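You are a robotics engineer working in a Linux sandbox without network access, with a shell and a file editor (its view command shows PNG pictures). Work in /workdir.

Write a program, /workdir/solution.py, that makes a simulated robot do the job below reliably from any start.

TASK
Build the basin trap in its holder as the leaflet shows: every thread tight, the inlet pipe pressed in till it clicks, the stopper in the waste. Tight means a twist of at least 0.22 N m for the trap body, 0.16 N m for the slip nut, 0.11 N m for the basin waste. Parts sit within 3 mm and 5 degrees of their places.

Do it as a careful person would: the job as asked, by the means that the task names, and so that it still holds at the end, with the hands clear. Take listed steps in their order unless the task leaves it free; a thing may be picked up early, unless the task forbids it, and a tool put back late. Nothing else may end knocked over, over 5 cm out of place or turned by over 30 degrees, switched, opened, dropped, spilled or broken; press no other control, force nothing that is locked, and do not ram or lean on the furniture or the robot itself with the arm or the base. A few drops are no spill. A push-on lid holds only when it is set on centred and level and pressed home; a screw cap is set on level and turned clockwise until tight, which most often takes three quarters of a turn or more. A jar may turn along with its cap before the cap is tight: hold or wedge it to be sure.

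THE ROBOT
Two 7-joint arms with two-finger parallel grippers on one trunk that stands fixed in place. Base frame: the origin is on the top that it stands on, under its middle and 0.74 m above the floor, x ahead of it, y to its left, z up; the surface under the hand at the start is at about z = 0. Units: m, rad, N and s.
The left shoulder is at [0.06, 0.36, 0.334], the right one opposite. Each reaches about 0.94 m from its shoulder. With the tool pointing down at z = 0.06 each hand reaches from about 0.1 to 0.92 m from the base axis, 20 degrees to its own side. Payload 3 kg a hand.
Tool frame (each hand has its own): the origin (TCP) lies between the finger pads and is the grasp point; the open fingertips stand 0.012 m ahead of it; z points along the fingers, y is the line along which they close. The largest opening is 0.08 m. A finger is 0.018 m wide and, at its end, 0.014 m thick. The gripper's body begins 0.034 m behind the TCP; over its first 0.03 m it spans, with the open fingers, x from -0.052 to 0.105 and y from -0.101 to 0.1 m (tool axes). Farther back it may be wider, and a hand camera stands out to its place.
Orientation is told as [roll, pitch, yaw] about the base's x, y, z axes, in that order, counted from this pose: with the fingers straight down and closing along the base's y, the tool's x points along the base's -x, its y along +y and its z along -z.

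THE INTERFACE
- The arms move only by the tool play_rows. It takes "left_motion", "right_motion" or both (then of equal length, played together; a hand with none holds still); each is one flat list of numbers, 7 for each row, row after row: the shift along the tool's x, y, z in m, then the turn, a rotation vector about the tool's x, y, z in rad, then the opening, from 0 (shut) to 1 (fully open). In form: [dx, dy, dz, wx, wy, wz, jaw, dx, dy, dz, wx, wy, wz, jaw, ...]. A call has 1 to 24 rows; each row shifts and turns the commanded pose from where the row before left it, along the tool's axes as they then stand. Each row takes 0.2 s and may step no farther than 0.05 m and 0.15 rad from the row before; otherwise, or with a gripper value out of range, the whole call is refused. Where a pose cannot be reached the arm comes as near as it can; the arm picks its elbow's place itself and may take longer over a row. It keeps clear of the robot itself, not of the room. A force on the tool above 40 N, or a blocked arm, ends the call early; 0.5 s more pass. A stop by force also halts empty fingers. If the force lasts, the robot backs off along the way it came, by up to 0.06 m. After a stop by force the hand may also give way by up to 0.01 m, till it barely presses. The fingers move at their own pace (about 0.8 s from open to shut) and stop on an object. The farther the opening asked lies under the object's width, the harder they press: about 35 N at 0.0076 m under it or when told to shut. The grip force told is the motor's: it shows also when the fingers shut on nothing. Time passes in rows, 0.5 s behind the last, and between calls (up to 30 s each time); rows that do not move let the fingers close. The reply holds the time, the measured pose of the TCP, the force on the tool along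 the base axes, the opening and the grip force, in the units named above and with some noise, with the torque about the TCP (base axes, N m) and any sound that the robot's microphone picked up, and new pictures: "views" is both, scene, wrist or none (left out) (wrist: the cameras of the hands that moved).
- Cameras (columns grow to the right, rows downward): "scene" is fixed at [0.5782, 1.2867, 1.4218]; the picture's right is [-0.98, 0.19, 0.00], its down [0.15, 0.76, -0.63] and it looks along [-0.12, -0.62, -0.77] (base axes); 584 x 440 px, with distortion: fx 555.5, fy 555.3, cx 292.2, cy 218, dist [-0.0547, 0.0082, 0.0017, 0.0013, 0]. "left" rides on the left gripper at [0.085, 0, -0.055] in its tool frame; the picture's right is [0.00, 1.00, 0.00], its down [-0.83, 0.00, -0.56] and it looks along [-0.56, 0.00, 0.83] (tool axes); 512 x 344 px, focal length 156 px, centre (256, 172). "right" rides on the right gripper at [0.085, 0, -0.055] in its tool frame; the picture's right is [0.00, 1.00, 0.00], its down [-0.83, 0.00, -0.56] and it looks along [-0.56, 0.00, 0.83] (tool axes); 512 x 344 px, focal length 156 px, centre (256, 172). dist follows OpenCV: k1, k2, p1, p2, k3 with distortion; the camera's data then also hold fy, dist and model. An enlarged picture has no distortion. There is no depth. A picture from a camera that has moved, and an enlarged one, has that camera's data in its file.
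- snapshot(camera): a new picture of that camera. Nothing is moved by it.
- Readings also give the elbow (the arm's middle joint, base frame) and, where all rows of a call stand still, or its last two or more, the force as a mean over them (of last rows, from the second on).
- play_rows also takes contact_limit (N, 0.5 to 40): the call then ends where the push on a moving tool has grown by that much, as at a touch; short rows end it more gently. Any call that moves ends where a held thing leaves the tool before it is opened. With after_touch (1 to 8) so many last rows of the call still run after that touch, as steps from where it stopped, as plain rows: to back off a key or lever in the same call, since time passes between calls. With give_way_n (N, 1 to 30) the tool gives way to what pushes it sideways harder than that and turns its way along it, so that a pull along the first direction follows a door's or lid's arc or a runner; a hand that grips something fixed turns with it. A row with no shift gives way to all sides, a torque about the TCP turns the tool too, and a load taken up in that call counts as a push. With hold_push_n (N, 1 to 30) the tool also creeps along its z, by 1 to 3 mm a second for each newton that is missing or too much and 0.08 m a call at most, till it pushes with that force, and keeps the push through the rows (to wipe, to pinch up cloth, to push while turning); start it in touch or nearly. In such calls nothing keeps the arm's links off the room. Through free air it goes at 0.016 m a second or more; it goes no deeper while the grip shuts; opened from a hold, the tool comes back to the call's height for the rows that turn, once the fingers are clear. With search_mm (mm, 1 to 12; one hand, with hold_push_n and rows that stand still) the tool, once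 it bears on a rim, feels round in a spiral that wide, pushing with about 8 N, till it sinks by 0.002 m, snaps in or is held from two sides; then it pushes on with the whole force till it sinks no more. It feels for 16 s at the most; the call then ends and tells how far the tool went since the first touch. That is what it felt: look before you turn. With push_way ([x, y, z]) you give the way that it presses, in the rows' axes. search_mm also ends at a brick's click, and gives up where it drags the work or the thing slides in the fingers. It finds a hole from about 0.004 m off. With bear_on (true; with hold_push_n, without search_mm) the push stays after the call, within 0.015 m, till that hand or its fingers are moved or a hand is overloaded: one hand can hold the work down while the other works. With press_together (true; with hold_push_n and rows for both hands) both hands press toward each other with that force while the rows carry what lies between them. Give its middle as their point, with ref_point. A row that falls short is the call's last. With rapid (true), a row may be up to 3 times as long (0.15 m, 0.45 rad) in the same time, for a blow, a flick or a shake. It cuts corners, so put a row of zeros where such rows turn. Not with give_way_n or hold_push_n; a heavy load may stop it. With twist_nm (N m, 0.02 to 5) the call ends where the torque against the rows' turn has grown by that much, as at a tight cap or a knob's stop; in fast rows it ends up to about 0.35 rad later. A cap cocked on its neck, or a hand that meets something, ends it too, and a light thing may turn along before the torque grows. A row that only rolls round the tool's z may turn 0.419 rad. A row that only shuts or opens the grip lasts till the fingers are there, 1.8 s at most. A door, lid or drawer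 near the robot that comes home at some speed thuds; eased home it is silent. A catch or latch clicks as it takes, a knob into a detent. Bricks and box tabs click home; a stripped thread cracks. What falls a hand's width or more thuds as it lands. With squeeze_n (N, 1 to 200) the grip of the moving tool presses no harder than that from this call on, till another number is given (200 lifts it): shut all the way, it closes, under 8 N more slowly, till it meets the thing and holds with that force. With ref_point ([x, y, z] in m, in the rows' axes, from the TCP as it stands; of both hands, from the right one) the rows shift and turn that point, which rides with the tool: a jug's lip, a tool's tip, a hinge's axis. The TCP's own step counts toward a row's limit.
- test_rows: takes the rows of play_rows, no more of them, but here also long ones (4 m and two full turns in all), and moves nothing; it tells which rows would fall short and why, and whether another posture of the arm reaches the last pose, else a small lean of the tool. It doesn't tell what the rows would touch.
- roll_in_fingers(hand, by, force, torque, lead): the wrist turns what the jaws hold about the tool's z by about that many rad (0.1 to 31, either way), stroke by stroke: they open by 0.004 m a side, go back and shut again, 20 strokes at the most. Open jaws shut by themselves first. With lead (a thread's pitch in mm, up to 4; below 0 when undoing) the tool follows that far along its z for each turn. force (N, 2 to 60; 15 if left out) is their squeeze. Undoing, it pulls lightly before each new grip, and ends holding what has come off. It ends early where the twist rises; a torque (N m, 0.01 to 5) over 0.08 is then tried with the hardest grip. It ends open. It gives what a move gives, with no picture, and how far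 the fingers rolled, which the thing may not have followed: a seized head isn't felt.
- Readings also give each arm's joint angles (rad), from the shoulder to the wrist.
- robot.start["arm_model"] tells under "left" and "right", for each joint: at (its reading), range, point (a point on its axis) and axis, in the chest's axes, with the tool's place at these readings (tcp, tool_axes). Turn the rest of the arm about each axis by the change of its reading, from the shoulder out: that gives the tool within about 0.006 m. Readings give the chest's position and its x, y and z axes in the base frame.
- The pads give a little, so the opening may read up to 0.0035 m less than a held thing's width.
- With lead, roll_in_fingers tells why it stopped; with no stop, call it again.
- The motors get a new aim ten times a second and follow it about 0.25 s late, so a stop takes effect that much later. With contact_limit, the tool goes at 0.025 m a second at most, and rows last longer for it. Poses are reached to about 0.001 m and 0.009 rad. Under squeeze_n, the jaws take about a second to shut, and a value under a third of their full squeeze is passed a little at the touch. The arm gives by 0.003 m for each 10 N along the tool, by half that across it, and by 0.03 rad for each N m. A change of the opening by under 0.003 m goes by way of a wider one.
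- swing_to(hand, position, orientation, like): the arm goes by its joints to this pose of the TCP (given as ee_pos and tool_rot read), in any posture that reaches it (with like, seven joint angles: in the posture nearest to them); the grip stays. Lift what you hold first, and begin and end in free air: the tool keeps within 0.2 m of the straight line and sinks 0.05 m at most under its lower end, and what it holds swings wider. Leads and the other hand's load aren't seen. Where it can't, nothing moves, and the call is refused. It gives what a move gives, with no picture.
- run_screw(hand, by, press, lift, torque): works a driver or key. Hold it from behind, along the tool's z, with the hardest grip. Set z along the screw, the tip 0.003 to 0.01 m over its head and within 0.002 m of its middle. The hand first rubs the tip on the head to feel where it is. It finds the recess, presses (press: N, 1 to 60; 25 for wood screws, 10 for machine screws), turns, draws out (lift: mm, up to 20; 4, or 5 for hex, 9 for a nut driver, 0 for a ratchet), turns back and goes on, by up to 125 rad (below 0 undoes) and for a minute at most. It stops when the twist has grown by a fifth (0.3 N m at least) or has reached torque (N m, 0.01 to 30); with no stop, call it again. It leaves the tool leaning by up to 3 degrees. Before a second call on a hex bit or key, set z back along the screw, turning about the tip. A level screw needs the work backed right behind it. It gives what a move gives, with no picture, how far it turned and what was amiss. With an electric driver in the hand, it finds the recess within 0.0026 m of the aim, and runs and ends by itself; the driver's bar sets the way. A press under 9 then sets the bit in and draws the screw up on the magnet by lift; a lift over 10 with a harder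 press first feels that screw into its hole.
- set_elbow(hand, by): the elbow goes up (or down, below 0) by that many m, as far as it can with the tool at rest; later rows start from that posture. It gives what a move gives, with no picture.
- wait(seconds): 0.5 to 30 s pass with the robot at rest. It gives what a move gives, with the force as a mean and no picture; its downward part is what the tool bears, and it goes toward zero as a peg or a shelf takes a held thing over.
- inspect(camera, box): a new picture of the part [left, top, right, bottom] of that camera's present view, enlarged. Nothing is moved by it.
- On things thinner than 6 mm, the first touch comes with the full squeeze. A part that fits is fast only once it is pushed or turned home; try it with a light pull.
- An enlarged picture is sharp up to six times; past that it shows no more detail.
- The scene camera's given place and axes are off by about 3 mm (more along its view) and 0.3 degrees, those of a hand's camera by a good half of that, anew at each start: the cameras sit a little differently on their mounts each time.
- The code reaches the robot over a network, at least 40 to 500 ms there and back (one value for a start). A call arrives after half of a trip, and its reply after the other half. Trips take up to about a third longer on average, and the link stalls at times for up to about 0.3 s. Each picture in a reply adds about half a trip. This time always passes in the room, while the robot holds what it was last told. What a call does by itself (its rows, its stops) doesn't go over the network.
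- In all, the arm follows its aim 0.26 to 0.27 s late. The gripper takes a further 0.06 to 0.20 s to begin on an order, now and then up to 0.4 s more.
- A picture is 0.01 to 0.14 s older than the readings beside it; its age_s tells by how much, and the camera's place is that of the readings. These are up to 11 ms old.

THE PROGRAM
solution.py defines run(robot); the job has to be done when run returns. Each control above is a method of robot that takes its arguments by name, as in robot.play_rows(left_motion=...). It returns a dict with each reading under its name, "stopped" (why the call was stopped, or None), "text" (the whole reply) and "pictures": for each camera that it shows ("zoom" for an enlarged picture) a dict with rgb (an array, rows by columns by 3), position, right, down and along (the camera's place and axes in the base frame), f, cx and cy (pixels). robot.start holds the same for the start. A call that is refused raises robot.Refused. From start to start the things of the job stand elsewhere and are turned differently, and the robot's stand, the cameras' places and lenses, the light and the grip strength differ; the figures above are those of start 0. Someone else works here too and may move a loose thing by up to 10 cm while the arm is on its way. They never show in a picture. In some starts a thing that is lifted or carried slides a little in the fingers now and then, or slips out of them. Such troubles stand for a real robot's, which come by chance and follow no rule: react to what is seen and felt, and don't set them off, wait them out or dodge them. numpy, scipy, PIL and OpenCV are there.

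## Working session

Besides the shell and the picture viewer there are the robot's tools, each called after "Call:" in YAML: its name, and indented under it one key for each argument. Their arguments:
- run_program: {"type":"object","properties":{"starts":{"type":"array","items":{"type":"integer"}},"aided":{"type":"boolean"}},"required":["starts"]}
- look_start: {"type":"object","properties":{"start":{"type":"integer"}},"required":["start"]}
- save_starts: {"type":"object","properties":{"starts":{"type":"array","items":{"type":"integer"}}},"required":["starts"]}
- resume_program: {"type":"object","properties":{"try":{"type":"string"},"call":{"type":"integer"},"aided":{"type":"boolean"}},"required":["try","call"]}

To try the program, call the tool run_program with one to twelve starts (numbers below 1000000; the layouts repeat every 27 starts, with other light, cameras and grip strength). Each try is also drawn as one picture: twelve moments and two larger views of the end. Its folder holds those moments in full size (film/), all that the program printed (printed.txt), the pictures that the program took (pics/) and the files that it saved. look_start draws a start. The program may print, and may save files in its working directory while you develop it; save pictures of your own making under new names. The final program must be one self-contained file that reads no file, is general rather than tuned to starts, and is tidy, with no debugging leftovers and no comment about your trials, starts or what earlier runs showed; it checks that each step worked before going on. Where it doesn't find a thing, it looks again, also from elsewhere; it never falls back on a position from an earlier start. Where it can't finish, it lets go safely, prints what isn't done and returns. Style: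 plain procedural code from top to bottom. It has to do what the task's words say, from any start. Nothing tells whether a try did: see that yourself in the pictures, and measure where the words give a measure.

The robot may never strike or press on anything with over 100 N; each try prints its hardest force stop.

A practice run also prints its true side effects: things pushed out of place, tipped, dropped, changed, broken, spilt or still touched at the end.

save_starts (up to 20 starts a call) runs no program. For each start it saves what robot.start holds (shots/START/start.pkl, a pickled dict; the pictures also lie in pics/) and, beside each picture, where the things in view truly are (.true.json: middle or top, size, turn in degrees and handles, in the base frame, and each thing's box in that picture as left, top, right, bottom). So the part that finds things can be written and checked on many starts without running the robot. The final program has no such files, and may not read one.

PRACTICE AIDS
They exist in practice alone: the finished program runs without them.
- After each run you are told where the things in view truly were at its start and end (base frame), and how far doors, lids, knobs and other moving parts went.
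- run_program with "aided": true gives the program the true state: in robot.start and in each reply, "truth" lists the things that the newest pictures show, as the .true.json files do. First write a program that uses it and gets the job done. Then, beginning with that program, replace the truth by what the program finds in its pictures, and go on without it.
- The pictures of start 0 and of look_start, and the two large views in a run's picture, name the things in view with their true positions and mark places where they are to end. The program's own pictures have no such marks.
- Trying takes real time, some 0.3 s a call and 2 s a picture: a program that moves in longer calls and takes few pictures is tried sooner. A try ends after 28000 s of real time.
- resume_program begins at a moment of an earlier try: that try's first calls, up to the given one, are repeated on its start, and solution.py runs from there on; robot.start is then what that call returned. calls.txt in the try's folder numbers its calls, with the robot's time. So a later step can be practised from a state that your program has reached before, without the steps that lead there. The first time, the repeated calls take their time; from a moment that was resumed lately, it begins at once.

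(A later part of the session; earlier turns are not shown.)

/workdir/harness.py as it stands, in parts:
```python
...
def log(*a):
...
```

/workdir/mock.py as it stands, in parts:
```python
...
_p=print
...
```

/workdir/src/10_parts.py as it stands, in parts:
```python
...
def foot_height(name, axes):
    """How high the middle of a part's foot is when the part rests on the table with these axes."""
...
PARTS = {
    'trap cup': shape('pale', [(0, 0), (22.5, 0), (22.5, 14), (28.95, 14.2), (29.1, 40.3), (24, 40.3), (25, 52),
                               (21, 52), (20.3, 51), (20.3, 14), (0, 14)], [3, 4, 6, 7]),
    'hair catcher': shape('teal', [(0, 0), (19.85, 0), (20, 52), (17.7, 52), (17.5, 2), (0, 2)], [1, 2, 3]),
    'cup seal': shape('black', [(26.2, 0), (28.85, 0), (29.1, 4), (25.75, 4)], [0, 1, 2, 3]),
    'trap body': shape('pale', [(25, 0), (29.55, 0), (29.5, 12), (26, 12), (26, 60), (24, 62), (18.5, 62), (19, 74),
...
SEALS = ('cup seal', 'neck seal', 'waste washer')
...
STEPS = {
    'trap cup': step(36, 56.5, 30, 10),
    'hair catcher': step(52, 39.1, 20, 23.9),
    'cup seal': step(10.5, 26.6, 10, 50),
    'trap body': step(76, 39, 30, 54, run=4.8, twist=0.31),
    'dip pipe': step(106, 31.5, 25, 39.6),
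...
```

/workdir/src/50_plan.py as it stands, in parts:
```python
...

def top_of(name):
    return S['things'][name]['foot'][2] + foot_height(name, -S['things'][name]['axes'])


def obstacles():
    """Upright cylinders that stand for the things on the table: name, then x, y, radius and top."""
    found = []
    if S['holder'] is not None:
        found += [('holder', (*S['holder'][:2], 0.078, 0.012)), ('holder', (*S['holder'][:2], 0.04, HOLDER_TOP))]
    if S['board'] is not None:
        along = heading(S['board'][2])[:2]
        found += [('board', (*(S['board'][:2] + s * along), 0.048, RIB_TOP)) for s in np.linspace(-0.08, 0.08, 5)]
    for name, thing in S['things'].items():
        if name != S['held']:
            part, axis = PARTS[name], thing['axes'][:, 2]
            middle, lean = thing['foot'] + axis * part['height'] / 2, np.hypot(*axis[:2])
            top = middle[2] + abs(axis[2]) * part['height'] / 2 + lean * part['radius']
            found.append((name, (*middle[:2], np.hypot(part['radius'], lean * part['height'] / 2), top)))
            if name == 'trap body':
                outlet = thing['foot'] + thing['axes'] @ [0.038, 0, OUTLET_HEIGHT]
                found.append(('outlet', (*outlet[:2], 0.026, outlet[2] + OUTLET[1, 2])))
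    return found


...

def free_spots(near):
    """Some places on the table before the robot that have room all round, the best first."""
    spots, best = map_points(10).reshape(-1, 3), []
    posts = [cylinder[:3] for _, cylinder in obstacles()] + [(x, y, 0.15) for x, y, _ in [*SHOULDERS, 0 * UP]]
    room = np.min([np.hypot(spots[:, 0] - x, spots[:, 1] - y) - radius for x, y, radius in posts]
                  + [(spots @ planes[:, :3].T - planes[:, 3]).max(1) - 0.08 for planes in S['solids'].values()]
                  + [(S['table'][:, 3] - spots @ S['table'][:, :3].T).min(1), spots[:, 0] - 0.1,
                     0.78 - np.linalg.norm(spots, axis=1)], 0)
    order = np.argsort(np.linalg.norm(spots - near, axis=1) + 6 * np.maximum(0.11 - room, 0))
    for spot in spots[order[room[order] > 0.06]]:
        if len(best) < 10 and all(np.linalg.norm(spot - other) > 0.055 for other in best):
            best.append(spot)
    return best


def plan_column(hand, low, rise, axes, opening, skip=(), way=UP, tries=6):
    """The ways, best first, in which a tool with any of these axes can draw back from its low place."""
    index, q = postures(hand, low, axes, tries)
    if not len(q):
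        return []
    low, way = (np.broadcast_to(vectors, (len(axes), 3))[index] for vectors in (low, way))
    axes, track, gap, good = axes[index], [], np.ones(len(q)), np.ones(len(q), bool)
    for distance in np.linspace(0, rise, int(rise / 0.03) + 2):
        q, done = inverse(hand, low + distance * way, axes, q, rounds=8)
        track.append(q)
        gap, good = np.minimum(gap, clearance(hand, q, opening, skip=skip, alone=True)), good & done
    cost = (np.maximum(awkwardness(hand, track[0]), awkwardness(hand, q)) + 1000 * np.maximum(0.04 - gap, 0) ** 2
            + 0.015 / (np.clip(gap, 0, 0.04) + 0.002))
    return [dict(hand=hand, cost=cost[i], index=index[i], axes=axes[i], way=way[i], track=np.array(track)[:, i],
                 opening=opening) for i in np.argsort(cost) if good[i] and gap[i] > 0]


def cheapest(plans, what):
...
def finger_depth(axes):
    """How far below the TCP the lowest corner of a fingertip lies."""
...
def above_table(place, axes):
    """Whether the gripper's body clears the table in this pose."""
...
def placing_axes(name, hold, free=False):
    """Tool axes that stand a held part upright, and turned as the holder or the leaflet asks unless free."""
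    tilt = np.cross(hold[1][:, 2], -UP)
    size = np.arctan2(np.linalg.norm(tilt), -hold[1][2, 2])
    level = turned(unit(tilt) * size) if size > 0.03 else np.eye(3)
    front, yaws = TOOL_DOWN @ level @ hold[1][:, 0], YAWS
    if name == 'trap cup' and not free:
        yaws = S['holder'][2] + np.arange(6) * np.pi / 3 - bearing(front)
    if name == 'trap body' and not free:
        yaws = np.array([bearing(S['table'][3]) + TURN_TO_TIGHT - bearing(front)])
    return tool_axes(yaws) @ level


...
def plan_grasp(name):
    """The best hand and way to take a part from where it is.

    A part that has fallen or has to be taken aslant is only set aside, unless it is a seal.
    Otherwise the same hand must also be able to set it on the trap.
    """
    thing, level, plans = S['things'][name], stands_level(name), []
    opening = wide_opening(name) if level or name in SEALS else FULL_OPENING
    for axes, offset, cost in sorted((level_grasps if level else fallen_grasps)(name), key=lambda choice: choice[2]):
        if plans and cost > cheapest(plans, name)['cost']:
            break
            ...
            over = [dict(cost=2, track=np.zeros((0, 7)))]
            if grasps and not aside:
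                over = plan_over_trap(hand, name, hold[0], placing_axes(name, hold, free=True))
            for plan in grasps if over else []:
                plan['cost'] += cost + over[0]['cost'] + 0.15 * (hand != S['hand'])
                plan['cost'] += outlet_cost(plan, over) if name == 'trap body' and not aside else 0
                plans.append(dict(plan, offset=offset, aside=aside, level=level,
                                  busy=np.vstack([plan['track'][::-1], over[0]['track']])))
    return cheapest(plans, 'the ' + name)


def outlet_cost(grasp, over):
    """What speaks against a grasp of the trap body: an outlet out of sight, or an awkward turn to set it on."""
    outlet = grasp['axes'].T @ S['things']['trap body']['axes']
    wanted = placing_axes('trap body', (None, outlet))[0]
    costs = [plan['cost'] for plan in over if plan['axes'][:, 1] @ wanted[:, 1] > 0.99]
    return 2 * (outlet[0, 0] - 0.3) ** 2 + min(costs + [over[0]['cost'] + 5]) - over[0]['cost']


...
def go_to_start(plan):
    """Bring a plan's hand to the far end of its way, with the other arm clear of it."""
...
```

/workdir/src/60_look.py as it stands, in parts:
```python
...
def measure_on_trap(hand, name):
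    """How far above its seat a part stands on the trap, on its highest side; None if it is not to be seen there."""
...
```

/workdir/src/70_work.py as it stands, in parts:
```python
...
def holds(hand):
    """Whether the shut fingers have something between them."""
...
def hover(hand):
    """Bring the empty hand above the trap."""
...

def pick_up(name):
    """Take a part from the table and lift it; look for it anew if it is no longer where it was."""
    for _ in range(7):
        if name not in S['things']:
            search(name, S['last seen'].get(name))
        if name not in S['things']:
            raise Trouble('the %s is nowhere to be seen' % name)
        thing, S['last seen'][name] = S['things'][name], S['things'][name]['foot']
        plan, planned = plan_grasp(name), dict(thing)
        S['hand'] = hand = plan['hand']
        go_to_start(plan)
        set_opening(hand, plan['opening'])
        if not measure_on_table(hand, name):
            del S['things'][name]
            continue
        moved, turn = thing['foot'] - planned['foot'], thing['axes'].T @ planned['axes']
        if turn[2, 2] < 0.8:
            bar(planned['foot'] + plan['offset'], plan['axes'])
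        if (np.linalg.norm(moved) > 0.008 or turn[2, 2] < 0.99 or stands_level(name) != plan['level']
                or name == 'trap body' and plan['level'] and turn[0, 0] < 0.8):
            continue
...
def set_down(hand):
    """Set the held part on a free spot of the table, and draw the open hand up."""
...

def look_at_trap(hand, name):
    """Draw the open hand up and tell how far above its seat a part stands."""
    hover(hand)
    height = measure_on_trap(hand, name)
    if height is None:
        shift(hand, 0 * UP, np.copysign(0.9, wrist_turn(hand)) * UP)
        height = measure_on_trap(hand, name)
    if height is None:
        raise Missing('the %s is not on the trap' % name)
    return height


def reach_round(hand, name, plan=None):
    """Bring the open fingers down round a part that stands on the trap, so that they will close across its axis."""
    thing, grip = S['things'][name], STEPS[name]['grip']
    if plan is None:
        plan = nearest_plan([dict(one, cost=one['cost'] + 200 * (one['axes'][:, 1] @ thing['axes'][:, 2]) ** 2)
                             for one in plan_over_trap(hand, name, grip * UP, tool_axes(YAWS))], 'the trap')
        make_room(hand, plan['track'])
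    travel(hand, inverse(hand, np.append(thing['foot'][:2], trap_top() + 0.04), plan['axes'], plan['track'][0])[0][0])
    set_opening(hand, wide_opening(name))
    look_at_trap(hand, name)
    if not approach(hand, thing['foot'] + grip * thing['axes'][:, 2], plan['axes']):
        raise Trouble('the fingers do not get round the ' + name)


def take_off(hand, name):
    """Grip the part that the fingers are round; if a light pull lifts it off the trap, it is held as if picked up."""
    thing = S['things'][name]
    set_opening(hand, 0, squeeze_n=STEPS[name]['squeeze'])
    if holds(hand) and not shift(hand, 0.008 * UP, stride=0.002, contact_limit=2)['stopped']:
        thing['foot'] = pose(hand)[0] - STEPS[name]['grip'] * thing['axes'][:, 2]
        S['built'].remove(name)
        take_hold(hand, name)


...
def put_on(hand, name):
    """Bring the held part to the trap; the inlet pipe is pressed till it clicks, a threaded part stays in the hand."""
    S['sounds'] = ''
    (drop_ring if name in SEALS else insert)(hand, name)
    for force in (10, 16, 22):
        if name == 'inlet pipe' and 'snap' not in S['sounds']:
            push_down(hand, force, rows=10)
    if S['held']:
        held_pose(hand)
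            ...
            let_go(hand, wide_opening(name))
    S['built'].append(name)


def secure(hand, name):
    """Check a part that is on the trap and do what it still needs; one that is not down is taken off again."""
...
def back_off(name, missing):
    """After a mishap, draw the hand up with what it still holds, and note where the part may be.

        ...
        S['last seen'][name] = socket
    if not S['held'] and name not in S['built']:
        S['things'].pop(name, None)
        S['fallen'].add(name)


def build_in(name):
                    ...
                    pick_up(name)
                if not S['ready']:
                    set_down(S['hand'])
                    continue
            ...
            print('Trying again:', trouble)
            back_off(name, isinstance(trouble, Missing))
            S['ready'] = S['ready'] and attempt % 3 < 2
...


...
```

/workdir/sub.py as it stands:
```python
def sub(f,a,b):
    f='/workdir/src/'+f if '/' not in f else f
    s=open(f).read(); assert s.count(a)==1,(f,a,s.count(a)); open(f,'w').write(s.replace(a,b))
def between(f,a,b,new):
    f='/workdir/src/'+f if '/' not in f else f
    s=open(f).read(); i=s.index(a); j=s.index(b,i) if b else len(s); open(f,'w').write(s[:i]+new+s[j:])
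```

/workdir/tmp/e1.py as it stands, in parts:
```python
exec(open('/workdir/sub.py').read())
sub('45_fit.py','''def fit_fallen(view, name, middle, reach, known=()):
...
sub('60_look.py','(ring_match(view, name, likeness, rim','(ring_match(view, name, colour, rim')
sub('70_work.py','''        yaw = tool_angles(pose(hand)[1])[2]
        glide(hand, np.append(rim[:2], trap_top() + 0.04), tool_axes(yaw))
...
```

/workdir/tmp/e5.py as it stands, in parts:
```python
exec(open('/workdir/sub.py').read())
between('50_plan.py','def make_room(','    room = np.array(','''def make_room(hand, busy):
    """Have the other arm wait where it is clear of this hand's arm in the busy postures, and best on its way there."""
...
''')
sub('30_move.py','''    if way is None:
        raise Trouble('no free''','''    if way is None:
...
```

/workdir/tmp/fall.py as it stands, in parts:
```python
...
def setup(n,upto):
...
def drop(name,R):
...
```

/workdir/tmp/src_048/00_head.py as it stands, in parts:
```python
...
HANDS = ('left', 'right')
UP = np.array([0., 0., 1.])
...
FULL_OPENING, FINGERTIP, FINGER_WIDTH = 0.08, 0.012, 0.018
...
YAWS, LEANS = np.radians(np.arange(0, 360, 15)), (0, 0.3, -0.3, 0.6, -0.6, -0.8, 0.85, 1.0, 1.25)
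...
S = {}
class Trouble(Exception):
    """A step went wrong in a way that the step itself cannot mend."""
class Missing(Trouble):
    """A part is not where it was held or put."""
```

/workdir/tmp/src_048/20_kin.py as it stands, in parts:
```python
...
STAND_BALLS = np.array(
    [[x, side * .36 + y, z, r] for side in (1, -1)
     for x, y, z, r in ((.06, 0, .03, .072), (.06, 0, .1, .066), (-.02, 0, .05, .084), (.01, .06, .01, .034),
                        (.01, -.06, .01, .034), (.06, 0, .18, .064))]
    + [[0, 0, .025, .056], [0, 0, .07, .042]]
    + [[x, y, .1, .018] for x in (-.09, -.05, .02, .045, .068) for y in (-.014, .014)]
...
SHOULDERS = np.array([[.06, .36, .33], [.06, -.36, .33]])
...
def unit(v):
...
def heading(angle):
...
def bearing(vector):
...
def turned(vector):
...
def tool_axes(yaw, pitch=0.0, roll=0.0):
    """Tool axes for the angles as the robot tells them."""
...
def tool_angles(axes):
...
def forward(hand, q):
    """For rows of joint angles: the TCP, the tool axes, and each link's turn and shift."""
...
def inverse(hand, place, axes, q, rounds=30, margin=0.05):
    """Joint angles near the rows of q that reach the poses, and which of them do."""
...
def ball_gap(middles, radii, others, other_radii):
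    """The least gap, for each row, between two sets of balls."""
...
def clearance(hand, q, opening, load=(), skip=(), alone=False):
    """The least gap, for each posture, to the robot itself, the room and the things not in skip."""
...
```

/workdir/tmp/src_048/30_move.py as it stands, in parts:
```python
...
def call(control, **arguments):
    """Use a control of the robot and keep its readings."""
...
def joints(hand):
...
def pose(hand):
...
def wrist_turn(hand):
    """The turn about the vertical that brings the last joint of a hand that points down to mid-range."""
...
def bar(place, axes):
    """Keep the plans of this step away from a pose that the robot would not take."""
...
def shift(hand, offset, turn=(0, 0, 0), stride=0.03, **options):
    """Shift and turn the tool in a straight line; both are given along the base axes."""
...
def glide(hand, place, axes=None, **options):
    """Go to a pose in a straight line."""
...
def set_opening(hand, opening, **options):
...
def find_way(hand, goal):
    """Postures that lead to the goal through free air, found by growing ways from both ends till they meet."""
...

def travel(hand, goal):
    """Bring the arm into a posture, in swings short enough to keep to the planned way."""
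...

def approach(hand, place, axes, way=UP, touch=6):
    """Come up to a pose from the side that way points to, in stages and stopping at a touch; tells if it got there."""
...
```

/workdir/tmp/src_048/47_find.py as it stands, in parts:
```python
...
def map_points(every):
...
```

```bash
cd /workdir; cat src/47_find.py; cat exp_drop.py
```

```text
# ---------------------------------------------------------------- finding things on the table

MAP_CORNER, MAP_STEP, MAP_SIZE = np.array([-0.15, -0.6]), 0.0015, (800, 1000)


def map_points(every):
    x, y = np.meshgrid(np.arange(0, MAP_SIZE[0], every), np.arange(0, MAP_SIZE[1], every))
    return np.dstack([np.dstack([x, y]) * MAP_STEP + MAP_CORNER, 0 * x])


def table_map(views):
    """Views from one place, the widest first, laid out on the table's plane."""
    points, eye = map_points(1), camera(views[0])[0]
    rgb, seen = np.zeros(points.shape, np.float32), np.zeros(points.shape[:2], bool)
    for view in views:
        pixels = project(view, points)
        inside = in_picture(view, pixels)
        rgb[inside], seen = sample(view['rgb'], pixels[inside]), seen | inside
    coarse = map_points(4)
    hidden = hidden_by_robot(views[0], coarse.reshape(-1, 3)).reshape(coarse.shape[:2])
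    seen &= cv2.resize(hidden.astype(np.float32), MAP_SIZE) < 0.5
    seen &= np.linalg.norm(points[..., :2] - eye[:2], axis=-1) < 2.2 * eye[2]
    near = rgb[seen & (np.linalg.norm(points[..., :2] - [0.3, 0.1], axis=-1) < 0.5)][::7]
    blueness = (near[:, 2] - near[:, 0]) / (near.sum(1) + 12)
    table = np.median(near[blueness >= np.percentile(blueness, 85) - 0.06], axis=0)
    balance = S['balance'].setdefault(views[0]['hand'], np.float32(TABLE_COLOUR / table))
    return dict(colour_classes(cv2.GaussianBlur(rgb, (0, 0), 0.6) * balance), eye=eye, seen=np.float32(seen),
                views=views)


def on_map(chart, layer, points):
    """A layer's values where the camera sees these points in space."""
    eye = chart['eye']
    scale = eye[2] / np.maximum(eye[2] - points[..., 2:], 1e-3)
    return sample(chart[layer], (eye[:2] + (points[..., :2] - eye[:2]) * scale - MAP_CORNER) / MAP_STEP)


def mask_solids(chart):
    """Mark as unseen what lies behind the leaflet or the trap, or beyond the table."""
    coarse, eye = map_points(4), chart['eye']
    hidden = np.zeros(coarse.shape[:2], bool)
    for height in np.arange(0, min(LEAFLET_HEIGHT, eye[2]), 0.01):
        points = coarse + (eye - coarse) * height / eye[2]
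        if 'leaflet' in S['solids']:
            planes = S['solids']['leaflet']
            hidden |= (points @ planes[:, :3].T - planes[:, 3]).max(-1) < 0.003
        if S['built'] and height < trap_top():
            hidden |= np.linalg.norm(points[..., :2] - S['holder'][:2], axis=-1) < 0.031
    if S['table'] is not None:
        hidden |= (coarse @ S['table'][:, :3].T - S['table'][:, 3]).max(-1) > 0
    chart['seen'] *= cv2.resize(hidden.astype(np.float32), MAP_SIZE) < 0.5


def placed(local, poses):
    """Points of a thing in the base frame, for rows of its x, y and yaw."""
    along = heading(poses[:, 2:3])
    return (poses[:, None] * [1, 1, 0] + local[:, :1] * along + local[:, 1:2] * np.cross(UP, along)
            + local[:, 2:] * UP)


def find_flat_thing(charts, colour, inside, outside, filling, yaws, coarse):
    """The x, y and yaw at which points inside a border have the colour and points outside it the table's."""
    def score(poses, spread):
        total = weight = filled = room = 0
        for chart in charts:
            inner, outer = placed(inside(spread), poses), placed(outside(spread), poses)
            seen = on_map(chart, 'seen', inner) * on_map(chart, 'seen', outer)
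            total = total + (seen * on_map(chart, colour, inner) * on_map(chart, 'table', outer)).sum(1)
            weight = weight + seen.sum(1)
            middle = placed(filling, poses)
            seen = on_map(chart, 'seen', middle)
            filled, room = filled + (seen * on_map(chart, colour, middle)).sum(1), room + seen.sum(1)
        return total / (weight + 0.2 * len(inside(spread))) * filled / (room + 1)

    spots = map_points(int(coarse / MAP_STEP)).reshape(-1, 3)
    spots = spots[np.max([on_map(chart, 'seen', spots) * on_map(chart, colour, spots) for chart in charts], 0) > 0.3]
    spots = spots[np.linalg.norm(spots, axis=1) < 0.85]
    if not len(spots):
        return np.zeros(3), 0.0
    scores = np.array([score(spots + yaw * UP, coarse) for yaw in yaws])
    turn, spot = np.unravel_index(scores.argmax(), scores.shape)
    best, steps = spots[spot] + yaws[turn] * UP, np.array([coarse, coarse, yaws[1] - yaws[0]])
    grid = np.mgrid[-4:5, -4:5, -4:5].reshape(3, -1).T / 4
    for share in (1.5, 0.7, 0.3):
        poses = best + grid * steps * share
        scores = score(poses, max(0.004, coarse * share / 3))
        top = scores > 0.98 * scores.max()
        best = poses[top].mean(0) if top.any() else best
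    return best, scores.max()


def find_slab(charts, colour, size):
    """The place of a rectangular slab."""
    side = np.linspace(-0.8, 0.8, 6)
    border = np.array([(s, e) for e in (-1, 1) for s in side] + [(e, s) for e in (-1, 1) for s in side])
    outward = np.pad(np.trunc(border), ((0, 0), (0, 1)))
    border = np.column_stack([border * size[:2], np.full(len(border), size[2] / 2)])
    return find_flat_thing(charts, colour, lambda spread: border - spread * outward,
                           lambda spread: border + (spread + 0.003) * outward, border * [0.5, 0.6, 2],
                           np.radians(np.arange(0, 180, 7.5)), 0.009)


def find_leaflet(charts):
    """The leaflet's faces as planes; its pose is that of the middle of its foot, with y to the back."""
    half, slope = LEAFLET_WIDTH / 2, unit(np.array([0, LEAFLET_LEAN, LEAFLET_HEIGHT]))
    across, rise = np.eye(3)[0], np.linspace(0.01, 0.16, 5)
    border = np.array([x * across for x in np.linspace(-0.9, 0.9, 10) * half]
                      + [e * half * across + r * slope for e in (-1, 1) for r in rise])
    inward = np.array([slope] * 10 + [across] * 5 + [-across] * 5)
    outward = np.array([[0, -1, 0]] * 10 + [-across] * 5 + [across] * 5)
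    filling = np.array([x * half * across + r * slope for x in (-.8, -.3, .3, .8) for r in (0.04, 0.12, 0.2)])
    shifted = np.array([0, -0.02, 0])
    place, score = find_flat_thing(charts, 'pale', lambda spread: border + spread * inward + shifted,
                                   lambda spread: border + spread * outward + shifted, filling + shifted,
                                   np.radians(np.arange(0, 360, 7.5)), 0.024)
    x = heading(place[2])
    y, foot = np.cross(UP, x), placed(shifted[None], place[None])[0, 0]
    front = slope[1] * UP - slope[2] * y
    return np.array([[*x, x @ foot + half], [*-x, half - x @ foot], [*y, y @ foot + LEAFLET_DEPTH],
                     [*UP, LEAFLET_HEIGHT], [*front, front @ foot]]), score


def find_table(charts):
    """The table's edges as outward normals and distances, the far one first; they are square with the holder."""
    across = heading(S['holder'][2] + np.pi / 2)
    away = across * np.sign(across @ S['solids']['leaflet'][2, :3])
    sides = heading(bearing(away) + np.arange(4) * np.pi / 2)
    points = map_points(4)
    table = np.max([on_map(chart, 'seen', points) * on_map(chart, 'table', points) for chart in charts], 0) > 0.8
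    table = cv2.morphologyEx(table.astype(np.uint8), cv2.MORPH_OPEN, np.ones((5, 5))) > 0
    return np.column_stack([sides, np.percentile(points[table] @ sides.T, 99.8, axis=0)])


def outline_score(chart, name, feet):
    """How well an upright part with its foot at these places matches its colour's outline, and how much is seen."""
    part, eye, corners = PARTS[name], chart['eye'], PARTS[name]['hull']
    around = heading(np.linspace(0, 2 * np.pi, 20, endpoint=False))[:, :2]
    scale = eye[2] / (eye[2] - feet[:, 2:] - corners[:, 1])
    reach = ((feet[:, :2] - eye[:2]) @ around.T)[..., None] + corners[:, 0]
    outermost = (reach * scale[:, None]).argmax(-1)
    scale = np.take_along_axis(scale, outermost, 1)[..., None]
    border = eye[:2] + (feet[:, None, :2] - eye[:2] + corners[outermost, :1] * around) * scale

    def layer(kind, outward):
        return sample(chart[kind], (border + outward * around - MAP_CORNER) / MAP_STEP)

    seen = layer('seen', 0.003) * layer('seen', -0.003)
    match = layer(part['colour'], -0.0022) * (1 - layer(part['colour'], 0.003))
    return (seen * match).mean(1), seen.mean(1)


def rest_height(name, places):
    """How high the foot of a part lies at these places: seals rest on the ribs of their board."""
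    if name not in SEALS or S['board'] is None:
        return np.zeros(len(places))
    along = heading(S['board'][2])[:2]
    local = (places[:, :2] - S['board'][:2]) @ np.array([along, [-along[1], along[0]]]).T
    return np.where((np.abs(local) < BOARD[:2]).all(1), RIB_TOP, 0.0)


def stands_level(name):
    """Whether a part stands upright on the table, or a seal on its rib."""
    thing = S['things'][name]
    return thing['axes'][2, 2] > 0.997 and abs(thing['foot'][2] - rest_height(name, thing['foot'][None])[0]) < 0.004


def outline_candidates(charts, name, count=4):
    """The few places where a part's outline fits best."""
    part, feet = PARTS[name], map_points(2)
    near = np.zeros(feet.shape[:2], np.float32)
    for chart in charts:
        size = int(2 * part['radius'] / MAP_STEP) | 1
        chart['near'] = cv2.blur(chart[part['colour']] * chart['seen'], (size, size))
        near = np.maximum(near, on_map(chart, 'near', feet + part['height'] / 2 * UP))
    likely = (near > (0.08 if name in SEALS else 0.25)) & (np.linalg.norm(feet, axis=-1) < 0.95)
    if not likely.any():
        return []
    feet[likely, 2] = rest_height(name, feet[likely])
    match, weight = np.zeros_like(near), np.zeros_like(near)
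    for chart in charts:
        one = np.zeros_like(near)
        one[likely], seen = outline_score(chart, name, feet[likely])
        match += (one + cv2.dilate(one, np.ones((3, 3)))) / 2
        weight[likely] += seen
    score, found = match * likely / np.maximum(weight + 0.1, 0.8), []
    while len(found) < count and score.max() > 0.15:
        best = np.unravel_index(score.argmax(), score.shape)
        found.append((feet[best].copy(), float(score[best])))
        score[np.linalg.norm(feet[..., :2] - feet[best][:2], axis=-1) < 0.03] = 0
    return found


def stray_patches(chart, name):
    """The middles of the few largest patches of a part's colour that no known thing accounts for."""
    part, points, eye, view = PARTS[name], map_points(2).reshape(-1, 3), chart['eye'], chart['views'][0]
    colour = on_map(chart, part['colour'], points) * (1 - on_map(chart, 'wood', points))
    points = points[colour * on_map(chart, 'seen', points) > 0.4]
    points = points[sample(np.float32(clear_of_others(view, name, eye * [1, 1, 0])), project(view, points)) > 0.9]
    size, patches = np.hypot(part['radius'], part['height'] / 2) + 0.008, []
    while len(patches) < 4 and len(points) > 8:
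        near = np.linalg.norm(points[::len(points) // 500 + 1, None] - points, axis=-1) < size
        middle = points[near[near.sum(1).argmax()]].mean(0)
        patches.append(middle + (eye - middle) * min(part['radius'], part['height'] / 2) / eye[2])
        points = points[np.linalg.norm(points - middle, axis=1) > size]
    return patches


def sharpest_views(charts, point):
    """Of each chart that sees a point, the view that shows it best."""
    return [max(chart['views'], key=lambda view: (in_picture(view, project(view, point), 30), view['f']))
            for chart in charts if on_map(chart, 'seen', point) > 0.5]


def find_parts(charts, names):
    """Give each of these parts the free place at which its outline and its edges fit best, if there is one."""
    found = []
    for name in names:
        for foot, score in outline_candidates(charts, name):
            views, fits = sharpest_views(charts, foot + PARTS[name]['height'] / 2 * UP), []
            for view in views:
                near = seek([view], name, foot, np.eye(3), (0.008, 0.008, 0))[0]
                fits.append(fit([view], name, near, np.eye(3), [0.003, 0.003], (3, 3)))
            if fits:
                found.append((score + np.mean([one[3] for one in fits]), name, max(fits, key=lambda one: one[3])[0],
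                              views))
    for score, name, foot, views in sorted(found, key=lambda one: -one[0]):
        taken = any(np.linalg.norm(thing['foot'][:2] - foot[:2]) < 0.03 for thing in S['things'].values())
        if score > 1.0 and name not in S['things'] and not taken:
            S['things'][name] = dict(foot=foot, axes=np.eye(3))
            if name == 'trap body':
                best_turn(views, name, outlet_lines, np.pi)

def throw(hand, lean, height):
    name = S['held']; spot = free_spots(held_pose(hand)['foot'] * [1, 1, 0])[0]
    axes = tool_axes(YAWS) @ turned([0, lean, 0])
    foot = spot + (foot_height(name, axes[0] @ S['hold'][1]) + height) * UP
    go_to_start(nearest_plan(plan_column(hand, foot - axes @ S['hold'][0], 0.0, axes, 0.08), 'throw'))
    set_opening(hand, 0.08); call('wait', seconds=1)
_put = put_on
def put_on(hand, name):
    if name in H['throw']:
        H['throw'].remove(name); R = H['R']; lean, height = R.uniform(1.0, 1.5), R.uniform(0.05, 0.09)
        log('== throw', name, lean, height); throw(hand, lean, height)
        raise Missing('thrown ' + name)
    _put(hand, name)
_back = back_off
def back_off(name, missing):
    _back(name, missing); save('after_' + name)
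def experiment(robot, path):
    H['R'] = R = np.random.default_rng(int(robot.start['left_ee_pos'][0] * 1e4))
    names = list(STEPS); H['throw'] = set(names[int(R.integers(2))::2]) if False else set(names[::2] if robot.start['left_ee_pos'][1] > THRESH else names[1::2])
    _run(robot)
```

```bash
cd /workdir; cp -r src tmp/src_057; cat > tmp/ed.py <<'EOF'
exec(open('/workdir/sub.py').read())
# A: swing fallback
between('30_move.py', "def travel(hand, goal):", "def approach(", '''def swing(hand, goal):
    """Swing into a near posture, or go the same way by rows if that is refused; gives what stopped the arm."""
    tcps, tools = forward(hand, np.linspace(joints(hand), goal, 5)[1:])[:2]
    try:
        return call('swing_to', hand=hand, position=tcps[-1].tolist(), orientation=tool_angles(tools[-1]).tolist(),
                    like=goal.tolist())['stopped']
    except S['robot'].Refused as refusal:
        for tcp, tool in zip(tcps, tools):
            if glide(hand, tcp, tool, contact_limit=8)['stopped'] or np.linalg.norm(pose(hand)[0] - tcp) > 0.006:
                bar(tcps[-1], tools[-1])
                return refusal


def travel(hand, goal):
    """Bring the arm into a posture, in swings short enough to keep to the planned way."""
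    free = clearance(hand, goal, S['now'][hand + '_opening'], S['load'][hand])[0] > -0.002
    way = find_way(hand, goal) if free else None
    if way is None:
        bar(*(one[0] for one in forward(hand, goal)[:2]))
        raise Trouble('no free way for the %s arm' % hand)
    for stop in way:
        start = joints(hand)
        count = int(np.ceil(max(np.abs(stop - start)[:6].max() / 0.6, abs(stop[6] - start[6]) / 1.5, 1e-3)))
        for q in np.linspace(start, stop, count + 1)[1:]:
            stopped = swing(hand, q)
            if stopped:
                raise Trouble('the %s arm was stopped: %s' % (hand, stopped))
    call('wait', seconds=0.5)


''')
# C: two views
between('70_work.py', "def look_at_trap(hand, name):", "def reach_round(", '''def look_at_trap(hand, name):
    """Draw the open hand up and tell how far above its seat a part stands.

    A part that has fallen there must be found in the same pose from two sides.
    """
    hover(hand)
    thing, turn, seen = S['things'][name], np.copysign(0.9, wrist_turn(hand)) * UP, []
    for attempt in range(3):
        if attempt:
            shift(hand, 0 * UP, turn)
        height = measure_on_trap(hand, name)
        if height is not None:
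            top, axis = thing['foot'] + PARTS[name]['height'] * thing['axes'][:, 2], thing['axes'][:, 2]
            if name not in S['fallen'] or any(np.linalg.norm(top - other[0]) < 0.004 and axis @ other[1] > 0.99
                                              for other in seen):
                S['fallen'].discard(name)
                return height
            seen.append((top, axis))
    raise Missing('the %s is not on the trap' % name)


''')
sub('70_work.py', '''    if holds(hand) and not shift(hand, 0.008 * UP, stride=0.002, contact_limit=2)['stopped']:
''', '''    if S['now'][hand + '_opening'] < STEPS[name]['width'] - 0.004:
        raise Missing('the %s is not on the trap' % name)
    if not shift(hand, 0.008 * UP, stride=0.002, contact_limit=2)['stopped']:
''')
sub('70_work.py', '''    if not S['held'] and name not in S['built']:
        S['things'].pop(name, None)
        S['fallen'].add(name)
''', '''    if not S['held'] and name not in S['built']:
        S['things'].pop(name, None)
''')
sub('70_work.py', '''        S['built'].append(name)
        S['fallen'].add(name)
    if not S['held']:
''', '''        S['built'].append(name)
    if not S['held']:
        S['fallen'].add(name)
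''')
# B: nudge
sub('50_plan.py', '''            part, axis = PARTS[name], thing['axes'][:, 2]
            middle, lean = thing['foot'] + axis * part['height'] / 2, np.hypot(*axis[:2])
            top = middle[2] + abs(axis[2]) * part['height'] / 2 + lean * part['radius']
            found.append((name, (*middle[:2], np.hypot(part['radius'], lean * part['height'] / 2), top)))
''', '''            radius, span = PARTS[name]['radius'], thing['axes'][:2, 2] * PARTS[name]['height']
            count = int(np.hypot(*span) / (1.8 * radius)) + 1
            found += [(name, (*(thing['foot'][:2] + (piece + 0.5) / count * span),
                              np.hypot(radius, np.hypot(*span) / count / 2), top_of(name))) for piece in range(count)]
''')
between('50_plan.py', "def free_spots(near):", "def plan_column(", '''def room_at(spots, skip=()):
    """How much room each of these places on the table has for a hand to work in, but for the things in skip."""
    posts = [cylinder[:3] for name, cylinder in obstacles() if name not in skip]
    posts += [(x, y, 0.15) for x, y, _ in [*SHOULDERS, 0 * UP]]
    reach = np.linalg.norm((spots[:, None] - SHOULDERS)[..., :2], axis=2)
    return np.min([np.hypot(spots[:, 0] - x, spots[:, 1] - y) - radius for x, y, radius in posts]
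                  + [(spots @ planes[:, :3].T - planes[:, 3]).max(1) - 0.08 for planes in S['solids'].values()]
                  + [(S['table'][:, 3] - spots @ S['table'][:, :3].T).min(1), spots[:, 0] - 0.1,
                     np.minimum(reach - 0.25, 0.85 - reach).max(1)], 0)


def free_spots(near):
    """Some places on the table before the robot that have room all round, the best first."""
    spots, best = map_points(10).reshape(-1, 3), []
    room = room_at(spots)
    order = np.argsort(np.linalg.norm(spots - near, axis=1) + 6 * np.maximum(0.11 - room, 0))
    for spot in spots[order[room[order] > 0.06]]:
        if len(best) < 10 and all(np.linalg.norm(spot - other) > 0.055 for other in best):
            best.append(spot)
    return best


''')
sub('50_plan.py', '''    """The best hand and way to take a part from where it is.
''', '''    """The best hand and way to take a part from where it is, if there is one.
''')
sub('50_plan.py', '''    return cheapest(plans, 'the ' + name)


''', '''    return cheapest(plans, name) if plans else None


def plan_nudge(name):
    """A way for shut fingers to come down behind a part and push it over the table to where it has more room."""
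    own, lengths, top = [name] + ['outlet'] * (name == 'trap body'), np.arange(0, 0.13, 0.03), top_of(name)
    posts = np.array([cylinder for one, cylinder in obstacles() if one in own])
    middle, plans = np.append(posts[:, :2].mean(0), 0), []
    rooms = [(room_at(middle + np.outer(lengths, way), own), way) for way in heading(YAWS)]
    pushes = [(60 * (0.2 - room - np.minimum.accumulate(room)) + S['random'].uniform(), way) for room, way in rooms]
    for (costs, way), lean in sorted(((push, lean) for push in pushes for lean in LEANS),
                                     key=lambda one: one[0][0][1:].min() + abs(one[1])):
        if plans and costs[1:].min() + abs(lean) > cheapest(plans, name)['cost'] - 1.5:
            break
        axes = tool_axes(bearing(way) + YAWS[::2]) @ turned([0, lean, 0])
        low = middle - (((middle[:2] - posts[:, :2]) @ way[:2] + posts[:, 2]).max() + 0.02) * way
        low[2] = finger_depth(axes[0]) + max(min(top / 2, 0.014), top - 0.042)
        for hand in HANDS if above_table(low, axes[0]) else ():
            for plan in plan_column(hand, low, 0.08, axes, 0, way=unit(UP - axes[:, :, 2]), tries=3)[:8]:
                places = low + np.outer(lengths + 0.015, way)
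                q, done = inverse(hand, places, plan['axes'], plan['track'][[0] * len(lengths)], rounds=12)
                free = np.cumprod(done & (clearance(hand, q, 0, skip=own, alone=True) > 0.002)).sum()
                plans += [dict(plan, cost=plan['cost'] / 3 + costs[i] + abs(lean), low=low, end=places[i],
                               busy=np.vstack([plan['track'][::-1], q[:i + 1]])) for i in range(1, free)]
    return cheapest(plans, 'the ' + name)


''')
sub('70_work.py', '''def pick_up(name):
''', '''def nudge(name):
    """Push a part that cannot be gripped where it lies toward more room."""
    plan = plan_nudge(name)
    S['hand'] = hand = plan['hand']
    set_opening(hand, 0, squeeze_n=10)
    go_to_start(plan)
    above = pose(hand)[0]
    if approach(hand, plan['low'], plan['axes'], plan['way'], touch=3):
        glide(hand, plan['end'], contact_limit=5)
        glide(hand, plan['low'], contact_limit=5)
    bar(plan['low'], plan['axes'])
    glide(hand, above)
    set_opening(hand, FULL_OPENING)
    S['fallen'].add(name)
    del S['things'][name]


def pick_up(name):
''')
sub('70_work.py', '''        S['hand'] = hand = plan['hand']
        go_to_start(plan)
        set_opening(hand, plan['opening'])
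        if not measure_on_table''', '''        if not plan:
            nudge(name)
            continue
        S['hand'] = hand = plan['hand']
        go_to_start(plan)
        set_opening(hand, plan['opening'])
        if not measure_on_table''')
EOF
python3 tmp/ed.py; awk 'length>120{print FILENAME": "FNR}' src/*.py
cat > tmp/nud.py <<'EOF'
exec(open('/workdir/tmp/fall.py').read().split("if __name__")[0])
def solve(name):
    line=''
    for k in range(5):
        t0=time.time(); p=_g(name)
        if p: return True,line+f" G{p['cost']:.0f}"
        t1=time.time()
        try: p=plan_nudge(name)
        except Trouble: return False,line+f' NO({time.time()-t1:.0f}s)'
        d=p['end']-p['low']; d=d-0.015*unit(d); S['things'][name]['foot']=S['things'][name]['foot']+d
        line+=f" N{p['hand'][0]}{np.round(d[:2]*100)}L{np.arccos(-p['axes'][2,2]):.1f}({t1-t0:.0f}+{time.time()-t1:.0f}s)"
    return False,line
def load(run):
    global M,N
    d=pickle.load(open(f'/workdir/runs/{run}/views.pkl','rb')); n,v,s=d['views'][-1]
    S.clear(); S.update(s,arm=d['arm'],lens=d['lens'],now=v['readings']); return v
if __name__=='__main__' and sys.argv[1]=='real':
    for run,name,mid,axis in (('057_start0','dip pipe',[.5048,.0841,.018],[-.82,-.57,.05]),('057_start4','dip pipe',[.084,.24,.018],[-.8,-.6,.03]),('057_start9','trap body',[.413,-.226,.03],None),('057_start12','trap body',[.195,-.037,.033],[.02,-.86,-.52])):
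        load(run)
        if axis is None: os.system(f"grep -a 'fallen trap body q=0.[6-9]' -A1 /workdir/runs/{run}/log.txt | cut -c1-120"); axis=[-.33,-.94,-.07]
        z=unit(np.array(axis)); x=unit(np.cross(UP,z)); x*=np.sign(x[0]); S['things'][name]=dict(foot=np.array(mid)-z*PARTS[name]['height']/2,axes=np.column_stack([x,np.cross(z,x),z]))
        _p(run,solve(name))
elif __name__=='__main__':
    ok=tot=direct=0
    for n in map(int,sys.argv[1:]):
        R=np.random.default_rng(n)
        for name in STEPS:
            if name in SEALS: continue
            setup(n,name); mid=drop(name,R); tot+=1; g,line=solve(name); ok+=g; direct+='N' not in line
            if 'N' in line: _p(n,name,mid[:2].round(2),g,line,flush=True)
    _p(direct,ok,tot)
EOF
OMP_NUM_THREADS=1 python3 tmp/nud.py real; OMP_NUM_THREADS=1 timeout 400 python3 tmp/nud.py 0 1 2 3 4 5 6 7 > tmp/o1.txt & OMP_NUM_THREADS=1 timeout 400 python3 tmp/nud.py 8 9 10 11 12 13 14 15 > tmp/o2.txt; wait; cat tmp/o1.txt tmp/o2.txt
```

```text
   fallen trap body q=0.62 mid [ 0.4125 -0.2252  0.0276] axis [ 0.26  0.96 -0.07] TRUE {'centre': [0.426, -0.23, 0.026],
   turn trap body q=0.65 yaw=-15.5 true -19.0
--
   fallen trap body q=0.85 mid [ 0.4137 -0.2241  0.0281] axis [ 0.32  0.94 -0.06] TRUE {'centre': [0.426, -0.23, 0.026],
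   turn trap body q=0.66 yaw=-19.3 true -19.0
--
   fallen trap body q=0.88 mid [ 0.4129 -0.2248  0.0284] axis [ 0.32  0.94 -0.06] TRUE {'centre': [0.426, -0.23, 0.026],
   turn trap body q=0.70 yaw=-19.6 true -19.0
057_start0 (True, ' Nl[ 3. 12.]L0.3(1+2s) G5')
057_start4 (True, ' G9')
057_start9 (True, ' G6')
057_start12 (False, ' Nl[3. 1.]L0.0(1+0s) Nr[-2. -2.]L0.0(1+0s) Nr[ 1. -3.]L0.0(1+1s) Nl[-1.  3.]L0.0(1+0s) Nr[ 1. -3.]L0.3(1+2s)')
4 trap body [ 0.46 -0.03] True  Nr[ -3. -12.]L0.6(1+1s) G6
6 hair catcher [0.23 0.21] True  Nr[-2.  2.]L0.0(3+0s) G6
62 64 64
64 64 64
```

```bash
cd /workdir; cat > tmp/ed.py <<'EOF'
exec(open('/workdir/sub.py').read())
sub('70_work.py', '''def pick_up(name):
''', '''def make_way(name):
    """Set a loose part aside that stands next to one which cannot be gripped; if there is none, push that one."""
    distances = {other: np.linalg.norm((middle_of(other) - middle_of(name))[:2]) for other in S['things']
                 if other not in (name, *S['built'], *SEALS)}
    for other in sorted(distances, key=distances.get):
        if distances[other] < 0.11 and plan_grasp(other):
            pick_up(other)
            return set_down(S['hand'])
    nudge(name)


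def pick_up(name):
''')
sub('70_work.py', '''            nudge(name)
            continue''', '''            make_way(name)
            continue''')
sub('70_work.py', '''    """Push a part that cannot be gripped where it lies toward more room."""''', '''    """Push a part over the table toward more room; it then has to be found anew."""''')
sub('70_work.py', "                if not S['ready']:\n", "                if not S['ready'] or S['held'] != name:\n")
sub('70_work.py', "back_off(name, isinstance", "back_off(S['held'] or name, isinstance")
sub('50_plan.py', '''def top_of(name):''', '''def middle_of(name):
    return S['things'][name]['foot'] + S['things'][name]['axes'][:, 2] * PARTS[name]['height'] / 2


def top_of(name):''')
between('50_plan.py', "def plan_nudge(name):", "def outlet_cost(", '''def plan_nudge(name):
    """A way for shut fingers to come down behind a part and push it over the table to where it has more room."""
    own, lengths, top = [name] + ['outlet'] * (name == 'trap body'), np.arange(0, 0.13, 0.03), top_of(name)
    posts = np.array([cylinder for one, cylinder in obstacles() if one in own])
    middle, pushes, plans = middle_of(name) * [1, 1, 0], [], []
    for way in heading(YAWS):
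        room = room_at(middle + np.outer(lengths, way), own)
        squeezed = np.maximum(min(room[0], PARTS[name]['radius'] + 0.02) - np.minimum.accumulate(room), 0)
        costs = 80 * (2 * squeezed - np.minimum(room, 0.11)) + 10 * lengths + S['random'].uniform()
        pushes += [(costs + abs(lean), way, lean) for lean in LEANS]
    for costs, way, lean in sorted(pushes, key=lambda push: push[0][1:].min()):
        if plans and costs[1:].min() > cheapest(plans, name)['cost'] - 1:
            break
        axes = tool_axes(bearing(way) + YAWS[::2]) @ turned([0, lean, 0])
        low = middle - (((middle[:2] - posts[:, :2]) @ way[:2] + posts[:, 2]).max() + 0.02) * way
        low[2] = finger_depth(axes[0]) + max(min(top / 2, 0.014), top - 0.042)
        for hand in HANDS if above_table(low, axes[0]) else ():
            for plan in plan_column(hand, low, 0.08, axes, 0, way=unit(UP - axes[:, :, 2]), tries=3)[:8]:
                places = low + np.outer(lengths + 0.015, way)
                q, done = inverse(hand, places, plan['axes'], plan['track'][[0] * len(lengths)], rounds=12)
                free = np.cumprod(done & (clearance(hand, q, 0, skip=own, alone=True) > 0.002)).sum()
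                plans += [dict(plan, cost=plan['cost'] / 3 + costs[i], low=low, end=places[i],
                               busy=np.vstack([plan['track'][::-1], q[:i + 1]])) for i in range(1, free)]
    return cheapest(plans, 'the ' + name)


''')
EOF
python3 tmp/ed.py; awk 'length>120{print FILENAME": "FNR}' src/*.py
python3 - <<'EOF'
s=open('/workdir/tmp/nud.py').read()
s=s.replace("""        t1=time.time()
""","""        t1=time.time()
        distances = {other: np.linalg.norm((middle_of(other) - middle_of(name))[:2]) for other in S['things'] if other not in (name, *S['built'], *SEALS)}
        o=next((o for o in sorted(distances,key=distances.get) if distances[o]<.11 and _g(o)),None)
        if o:
            S['held']=o; S['things'][o]=dict(foot=free_spots(S['things'][o]['foot'])[0],axes=np.eye(3)); S['held']=None; line+=' A:'+o.split()[-1]; continue
""").replace("axis=[-.33,-.94,-.07]","axis=[.33,.94,-.07]").replace("range(5)","range(6)").replace("'N' not in line","line.count(' ')==1").replace("if 'N' in line","if line.count(' ')>1 or not g").replace("mid=drop(name,R);","mid=rolled(name,R);")
s=s.replace("def load(run):","""def rolled(name,R):
    drop(name,R); t=S['things'][name]
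    if name=='trap body':
        ax=turned(R.uniform(0,7)*UP)@turned([0,R.choice([1.64,2.14]),0])@turned(R.choice([1,-1])*1.5*UP); t['axes']=ax; t['foot'][2]=foot_height(name,ax)
    way=unit(np.cross(UP,t['axes'][:,2])+1e-6)*R.choice([1,-1]); own=[name]+['outlet']*(name=='trap body')
    for k in range(int(R.uniform(0,60))):
        t['foot']=t['foot']+.005*way; P=np.array([c for o,c in obstacles() if o in own]); mid=np.column_stack([P[:,:2],P[:,3]/2]); r=P[:,2]*.9
        g=[(np.hypot(P[:,0]-x,P[:,1]-y)-r-rr*(.8 if o in('holder','board') else 1)).min() for o,(x,y,rr,_) in obstacles() if o not in own]+[ball_gap(mid[None],r,STAND_BALLS[:,:3],STAND_BALLS[:,3])[0]]+[((mid@p[:,:3].T-p[:,3]).max(-1)-r).min() for p in S['solids'].values()]
        if min(g)<0 or mid[:,0].min()<-.05: t['foot']=t['foot']-R.uniform(.005,.02)*way; break
    return middle_of(name)
def load(run):""")
open('/workdir/tmp/nud.py','w').write(s)
EOF
OMP_NUM_THREADS=1 python3 tmp/nud.py real | grep ^057; OMP_NUM_THREADS=1 timeout 500 python3 tmp/nud.py 0 1 2 3 4 5 6 7 8 9 > tmp/o1.txt & OMP_NUM_THREADS=1 timeout 500 python3 tmp/nud.py 10 11 12 13 14 15 16 17 18 19 > tmp/o2.txt; wait; cat tmp/o1.txt tmp/o2.txt
```

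```text
057_start0 (True, ' Nl[ 3. 12.]L0.3(1+3s) G5')
057_start4 (True, ' G9')
057_start9 (True, ' Nr[-5.  3.]L0.6(1+6s) A:pipe A:pipe G20')
1 trap body [0.33 0.15] False  Nr[ 5. -3.]L0.0(1+0s) Nr[0. 3.]L0.0(1+0s) Nr[ 3. 12.]L0.0(1+0s) Nr[1. 3.]L0.0(1+0s) Nr[3. 1.]L0.0(1+0s) Nl[-3.  1.]L0.0(1+0s)
2 trap body [0.53 0.22] False  Nl[-6.  6.]L0.0(1+0s) Nl[2. 2.]L0.0(1+0s) Nl[-2. -2.]L0.0(1+0s) Nl[-2. -2.]L0.0(1+0s) Nr[2. 2.]L0.0(1+0s) Nl[2. 2.]L0.0(1+0s)
4 trap body [0.52 0.1 ] False  Nl[ -6. -10.]L0.3(1+7s) Nl[ -6. -10.]L0.0(1+1s) A:pipe Nl[-2. -6.]L0.0(1+0s) A:pipe A:pipe
5 trap body [0.52 0.29] False  Nl[ 6. 10.]L0.0(1+0s) Nl[2. 2.]L0.0(1+0s) Nl[-3. -1.]L0.0(1+0s) Nl[-1.  3.]Lnan(1+0s) Nl[-2.  2.]L0.0(1+0s) Nl[ 1. -3.]L0.0(1+0s)
6 trap body [0.31 0.57] False  Nl[-6. 10.]L0.0(1+1s) Nl[-3.  1.]L0.0(1+0s) Nl[3. 0.]L0.0(1+0s) Nl[-3.  0.]L0.0(1+0s) Nl[3. 0.]L0.0(1+0s) Nl[-3.  0.]L0.0(1+0s)
7 trap body [0.37 0.29] False  Nr[10.  6.]L0.0(1+0s) Nl[2. 2.]L0.0(1+0s) Nl[3. 0.]Lnan(1+0s) Nl[-1.  3.]Lnan(1+0s) Nl[ 1. -3.]L0.0(1+0s) Nl[ 1. -3.]L0.0(1+0s)
7 waste stopper [0.12 0.29] False  NO(11s)
8 dip pipe [ 0.39 -0.02] True  A:stopper Nl[-3. -1.]L0.3(2+5s) Nl[-10.  -6.]L0.3(2+5s) G27
9 hair catcher [0.16 0.41] False  NO(11s)
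9 trap body [0.57 0.2 ] False  Nl[-9. -2.]L1.0(1+8s) Nl[-6.  6.]L0.0(1+2s) Nl[-1.  3.]Lnan(1+0s) Nr[ 3. 12.]L0.0(1+0s) Nl[-1.  3.]Lnan(1+0s) Nl[ 3. -2.]L0.0(1+0s)
72 71 80
10 trap body [0.18 0.45] False  Nl[10. -6.]L1.0(1+0s) Nl[ 2. -6.]L0.6(1+1s) Nr[2. 2.]L0.0(1+0s) Nl[-2. -2.]L0.3(1+0s) Nr[2. 2.]L0.0(1+0s) Nl[-2. -3.]L0.3(1+1s)
10 waste stopper [ 0.07 -0.26] False  NO(10s)
11 trap body [0.11 0.6 ] False  Nl[8. 8.]L0.8(1+1s) Nl[3. 0.]L0.0(1+0s) Nl[ 3. -1.]L0.0(1+0s) Nl[-3.  1.]L0.0(1+0s) Nl[ 3. -1.]L0.0(1+0s) Nl[ 2. -2.]L0.0(1+0s)
12 trap body [0.53 0.07] False  Nr[-6. 10.]L0.0(1+0s) Nl[2. 2.]L0.0(1+0s) Nl[2. 2.]L0.0(1+0s) Nr[1. 3.]L0.0(1+0s) Nl[ 2. -3.]L0.0(1+0s) Nl[-3.  1.]Lnan(1+0s)
14 trap cup [0.48 0.21] True  A:body G4
14 trap body [0.86 0.24] False  Nl[-4. -4.]L0.3(1+4s) Nl[1. 3.]L0.0(1+2s) Nl[-4.  4.]L0.3(1+3s) Nl[-1.  3.]Lnan(1+0s) Nl[0. 3.]L0.0(1+0s) Nl[-2. -2.]L0.0(1+0s)
16 waste stopper [0.19 0.35] True  Nl[0. 9.]L1.0(3+6s) G32
17 trap body [0.49 0.18] False  A:nut Nr[3. 1.]L0.0(1+0s) Nl[-3.  1.]L0.0(1+0s) Nr[ 3. -1.]L0.0(1+0s) Nl[-3. -1.]L0.0(1+0s) Nl[-3.  1.]L0.0(1+0s)
17 dip pipe [ 0.25 -0.18] False  Nr[-10.  -6.]L0.6(2+6s) A:pipe Nl[ 0. -3.]L0.0(2+4s) Nr[ 2. -3.]L1.0(2+3s) NO(11s)
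17 inlet pipe [ 0.17 -0.25] False  Nl[-2. -3.]L0.6(3+5s) NO(11s)
17 basin waste [0.18 0.05] True  A:stopper Nr[-2. -3.]L0.6(3+6s) G6
18 trap body [0.46 0.13] False  Nr[ 0. 12.]L0.0(1+0s) Nl[-1.  3.]Lnan(1+0s) Nl[2. 3.]L0.0(1+0s) Nl[-3. -1.]L0.0(1+0s) Nr[3. 1.]L0.0(1+0s) Nl[2. 2.]L0.0(1+0s)
18 inlet pipe [0.19 0.37] False  Nr[-3.  2.]L0.6(3+10s) NO(11s)
19 hair catcher [0.19 0.03] True  A:pipe G17
19 trap body [0.57 0.31] False  Nl[-2.  2.]L0.0(1+0s) Nl[-3. -2.]L0.0(1+0s) Nl[3. 0.]L0.0(1+0s) Nl[-1.  3.]Lnan(1+0s) Nl[-2.  2.]L0.0(1+0s) Nl[ 1. -3.]L0.0(1+0s)
19 waste stopper [ 0.08 -0.02] False  NO(13s)
66 68 80Traceback (most recent call last):
  File "/workdir/tmp/nud.py", line 36, in <module>
    _p(run,solve(name))
           ~~~~~^^^^^^
  File "/workdir/tmp/nud.py", line 9, in solve
    o=next((o for o in sorted(distances,key=distances.get) if distances[o]<.11 and _g(o)),None)
  File "/workdir/tmp/nud.py", line 9, in <genexpr>
    o=next((o for o in sorted(distances,key=distances.get) if distances[o]<.11 and _g(o)),None)
                                                                                   ~~^^^
  File "<string>", line 1343, in plan_grasp
  File "<string>", line 1257, in plan_over_trap
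  File "<string>", line 1208, in plan_column
IndexError: list index out of range
/workdir/tmp/nud.py:15: RuntimeWarning: invalid value encountered in arccos
  line+=f" N{p['hand'][0]}{np.round(d[:2]*100)}L{np.arccos(-p['axes'][2,2]):.1f}({t1-t0:.0f}+{time.time()-t1:.0f}s)"
/workdir/tmp/nud.py:15: RuntimeWarning: invalid value encountered in arccos
  line+=f" N{p['hand'][0]}{np.round(d[:2]*100)}L{np.arccos(-p['axes'][2,2]):.1f}({t1-t0:.0f}+{time.time()-t1:.0f}s)"
```

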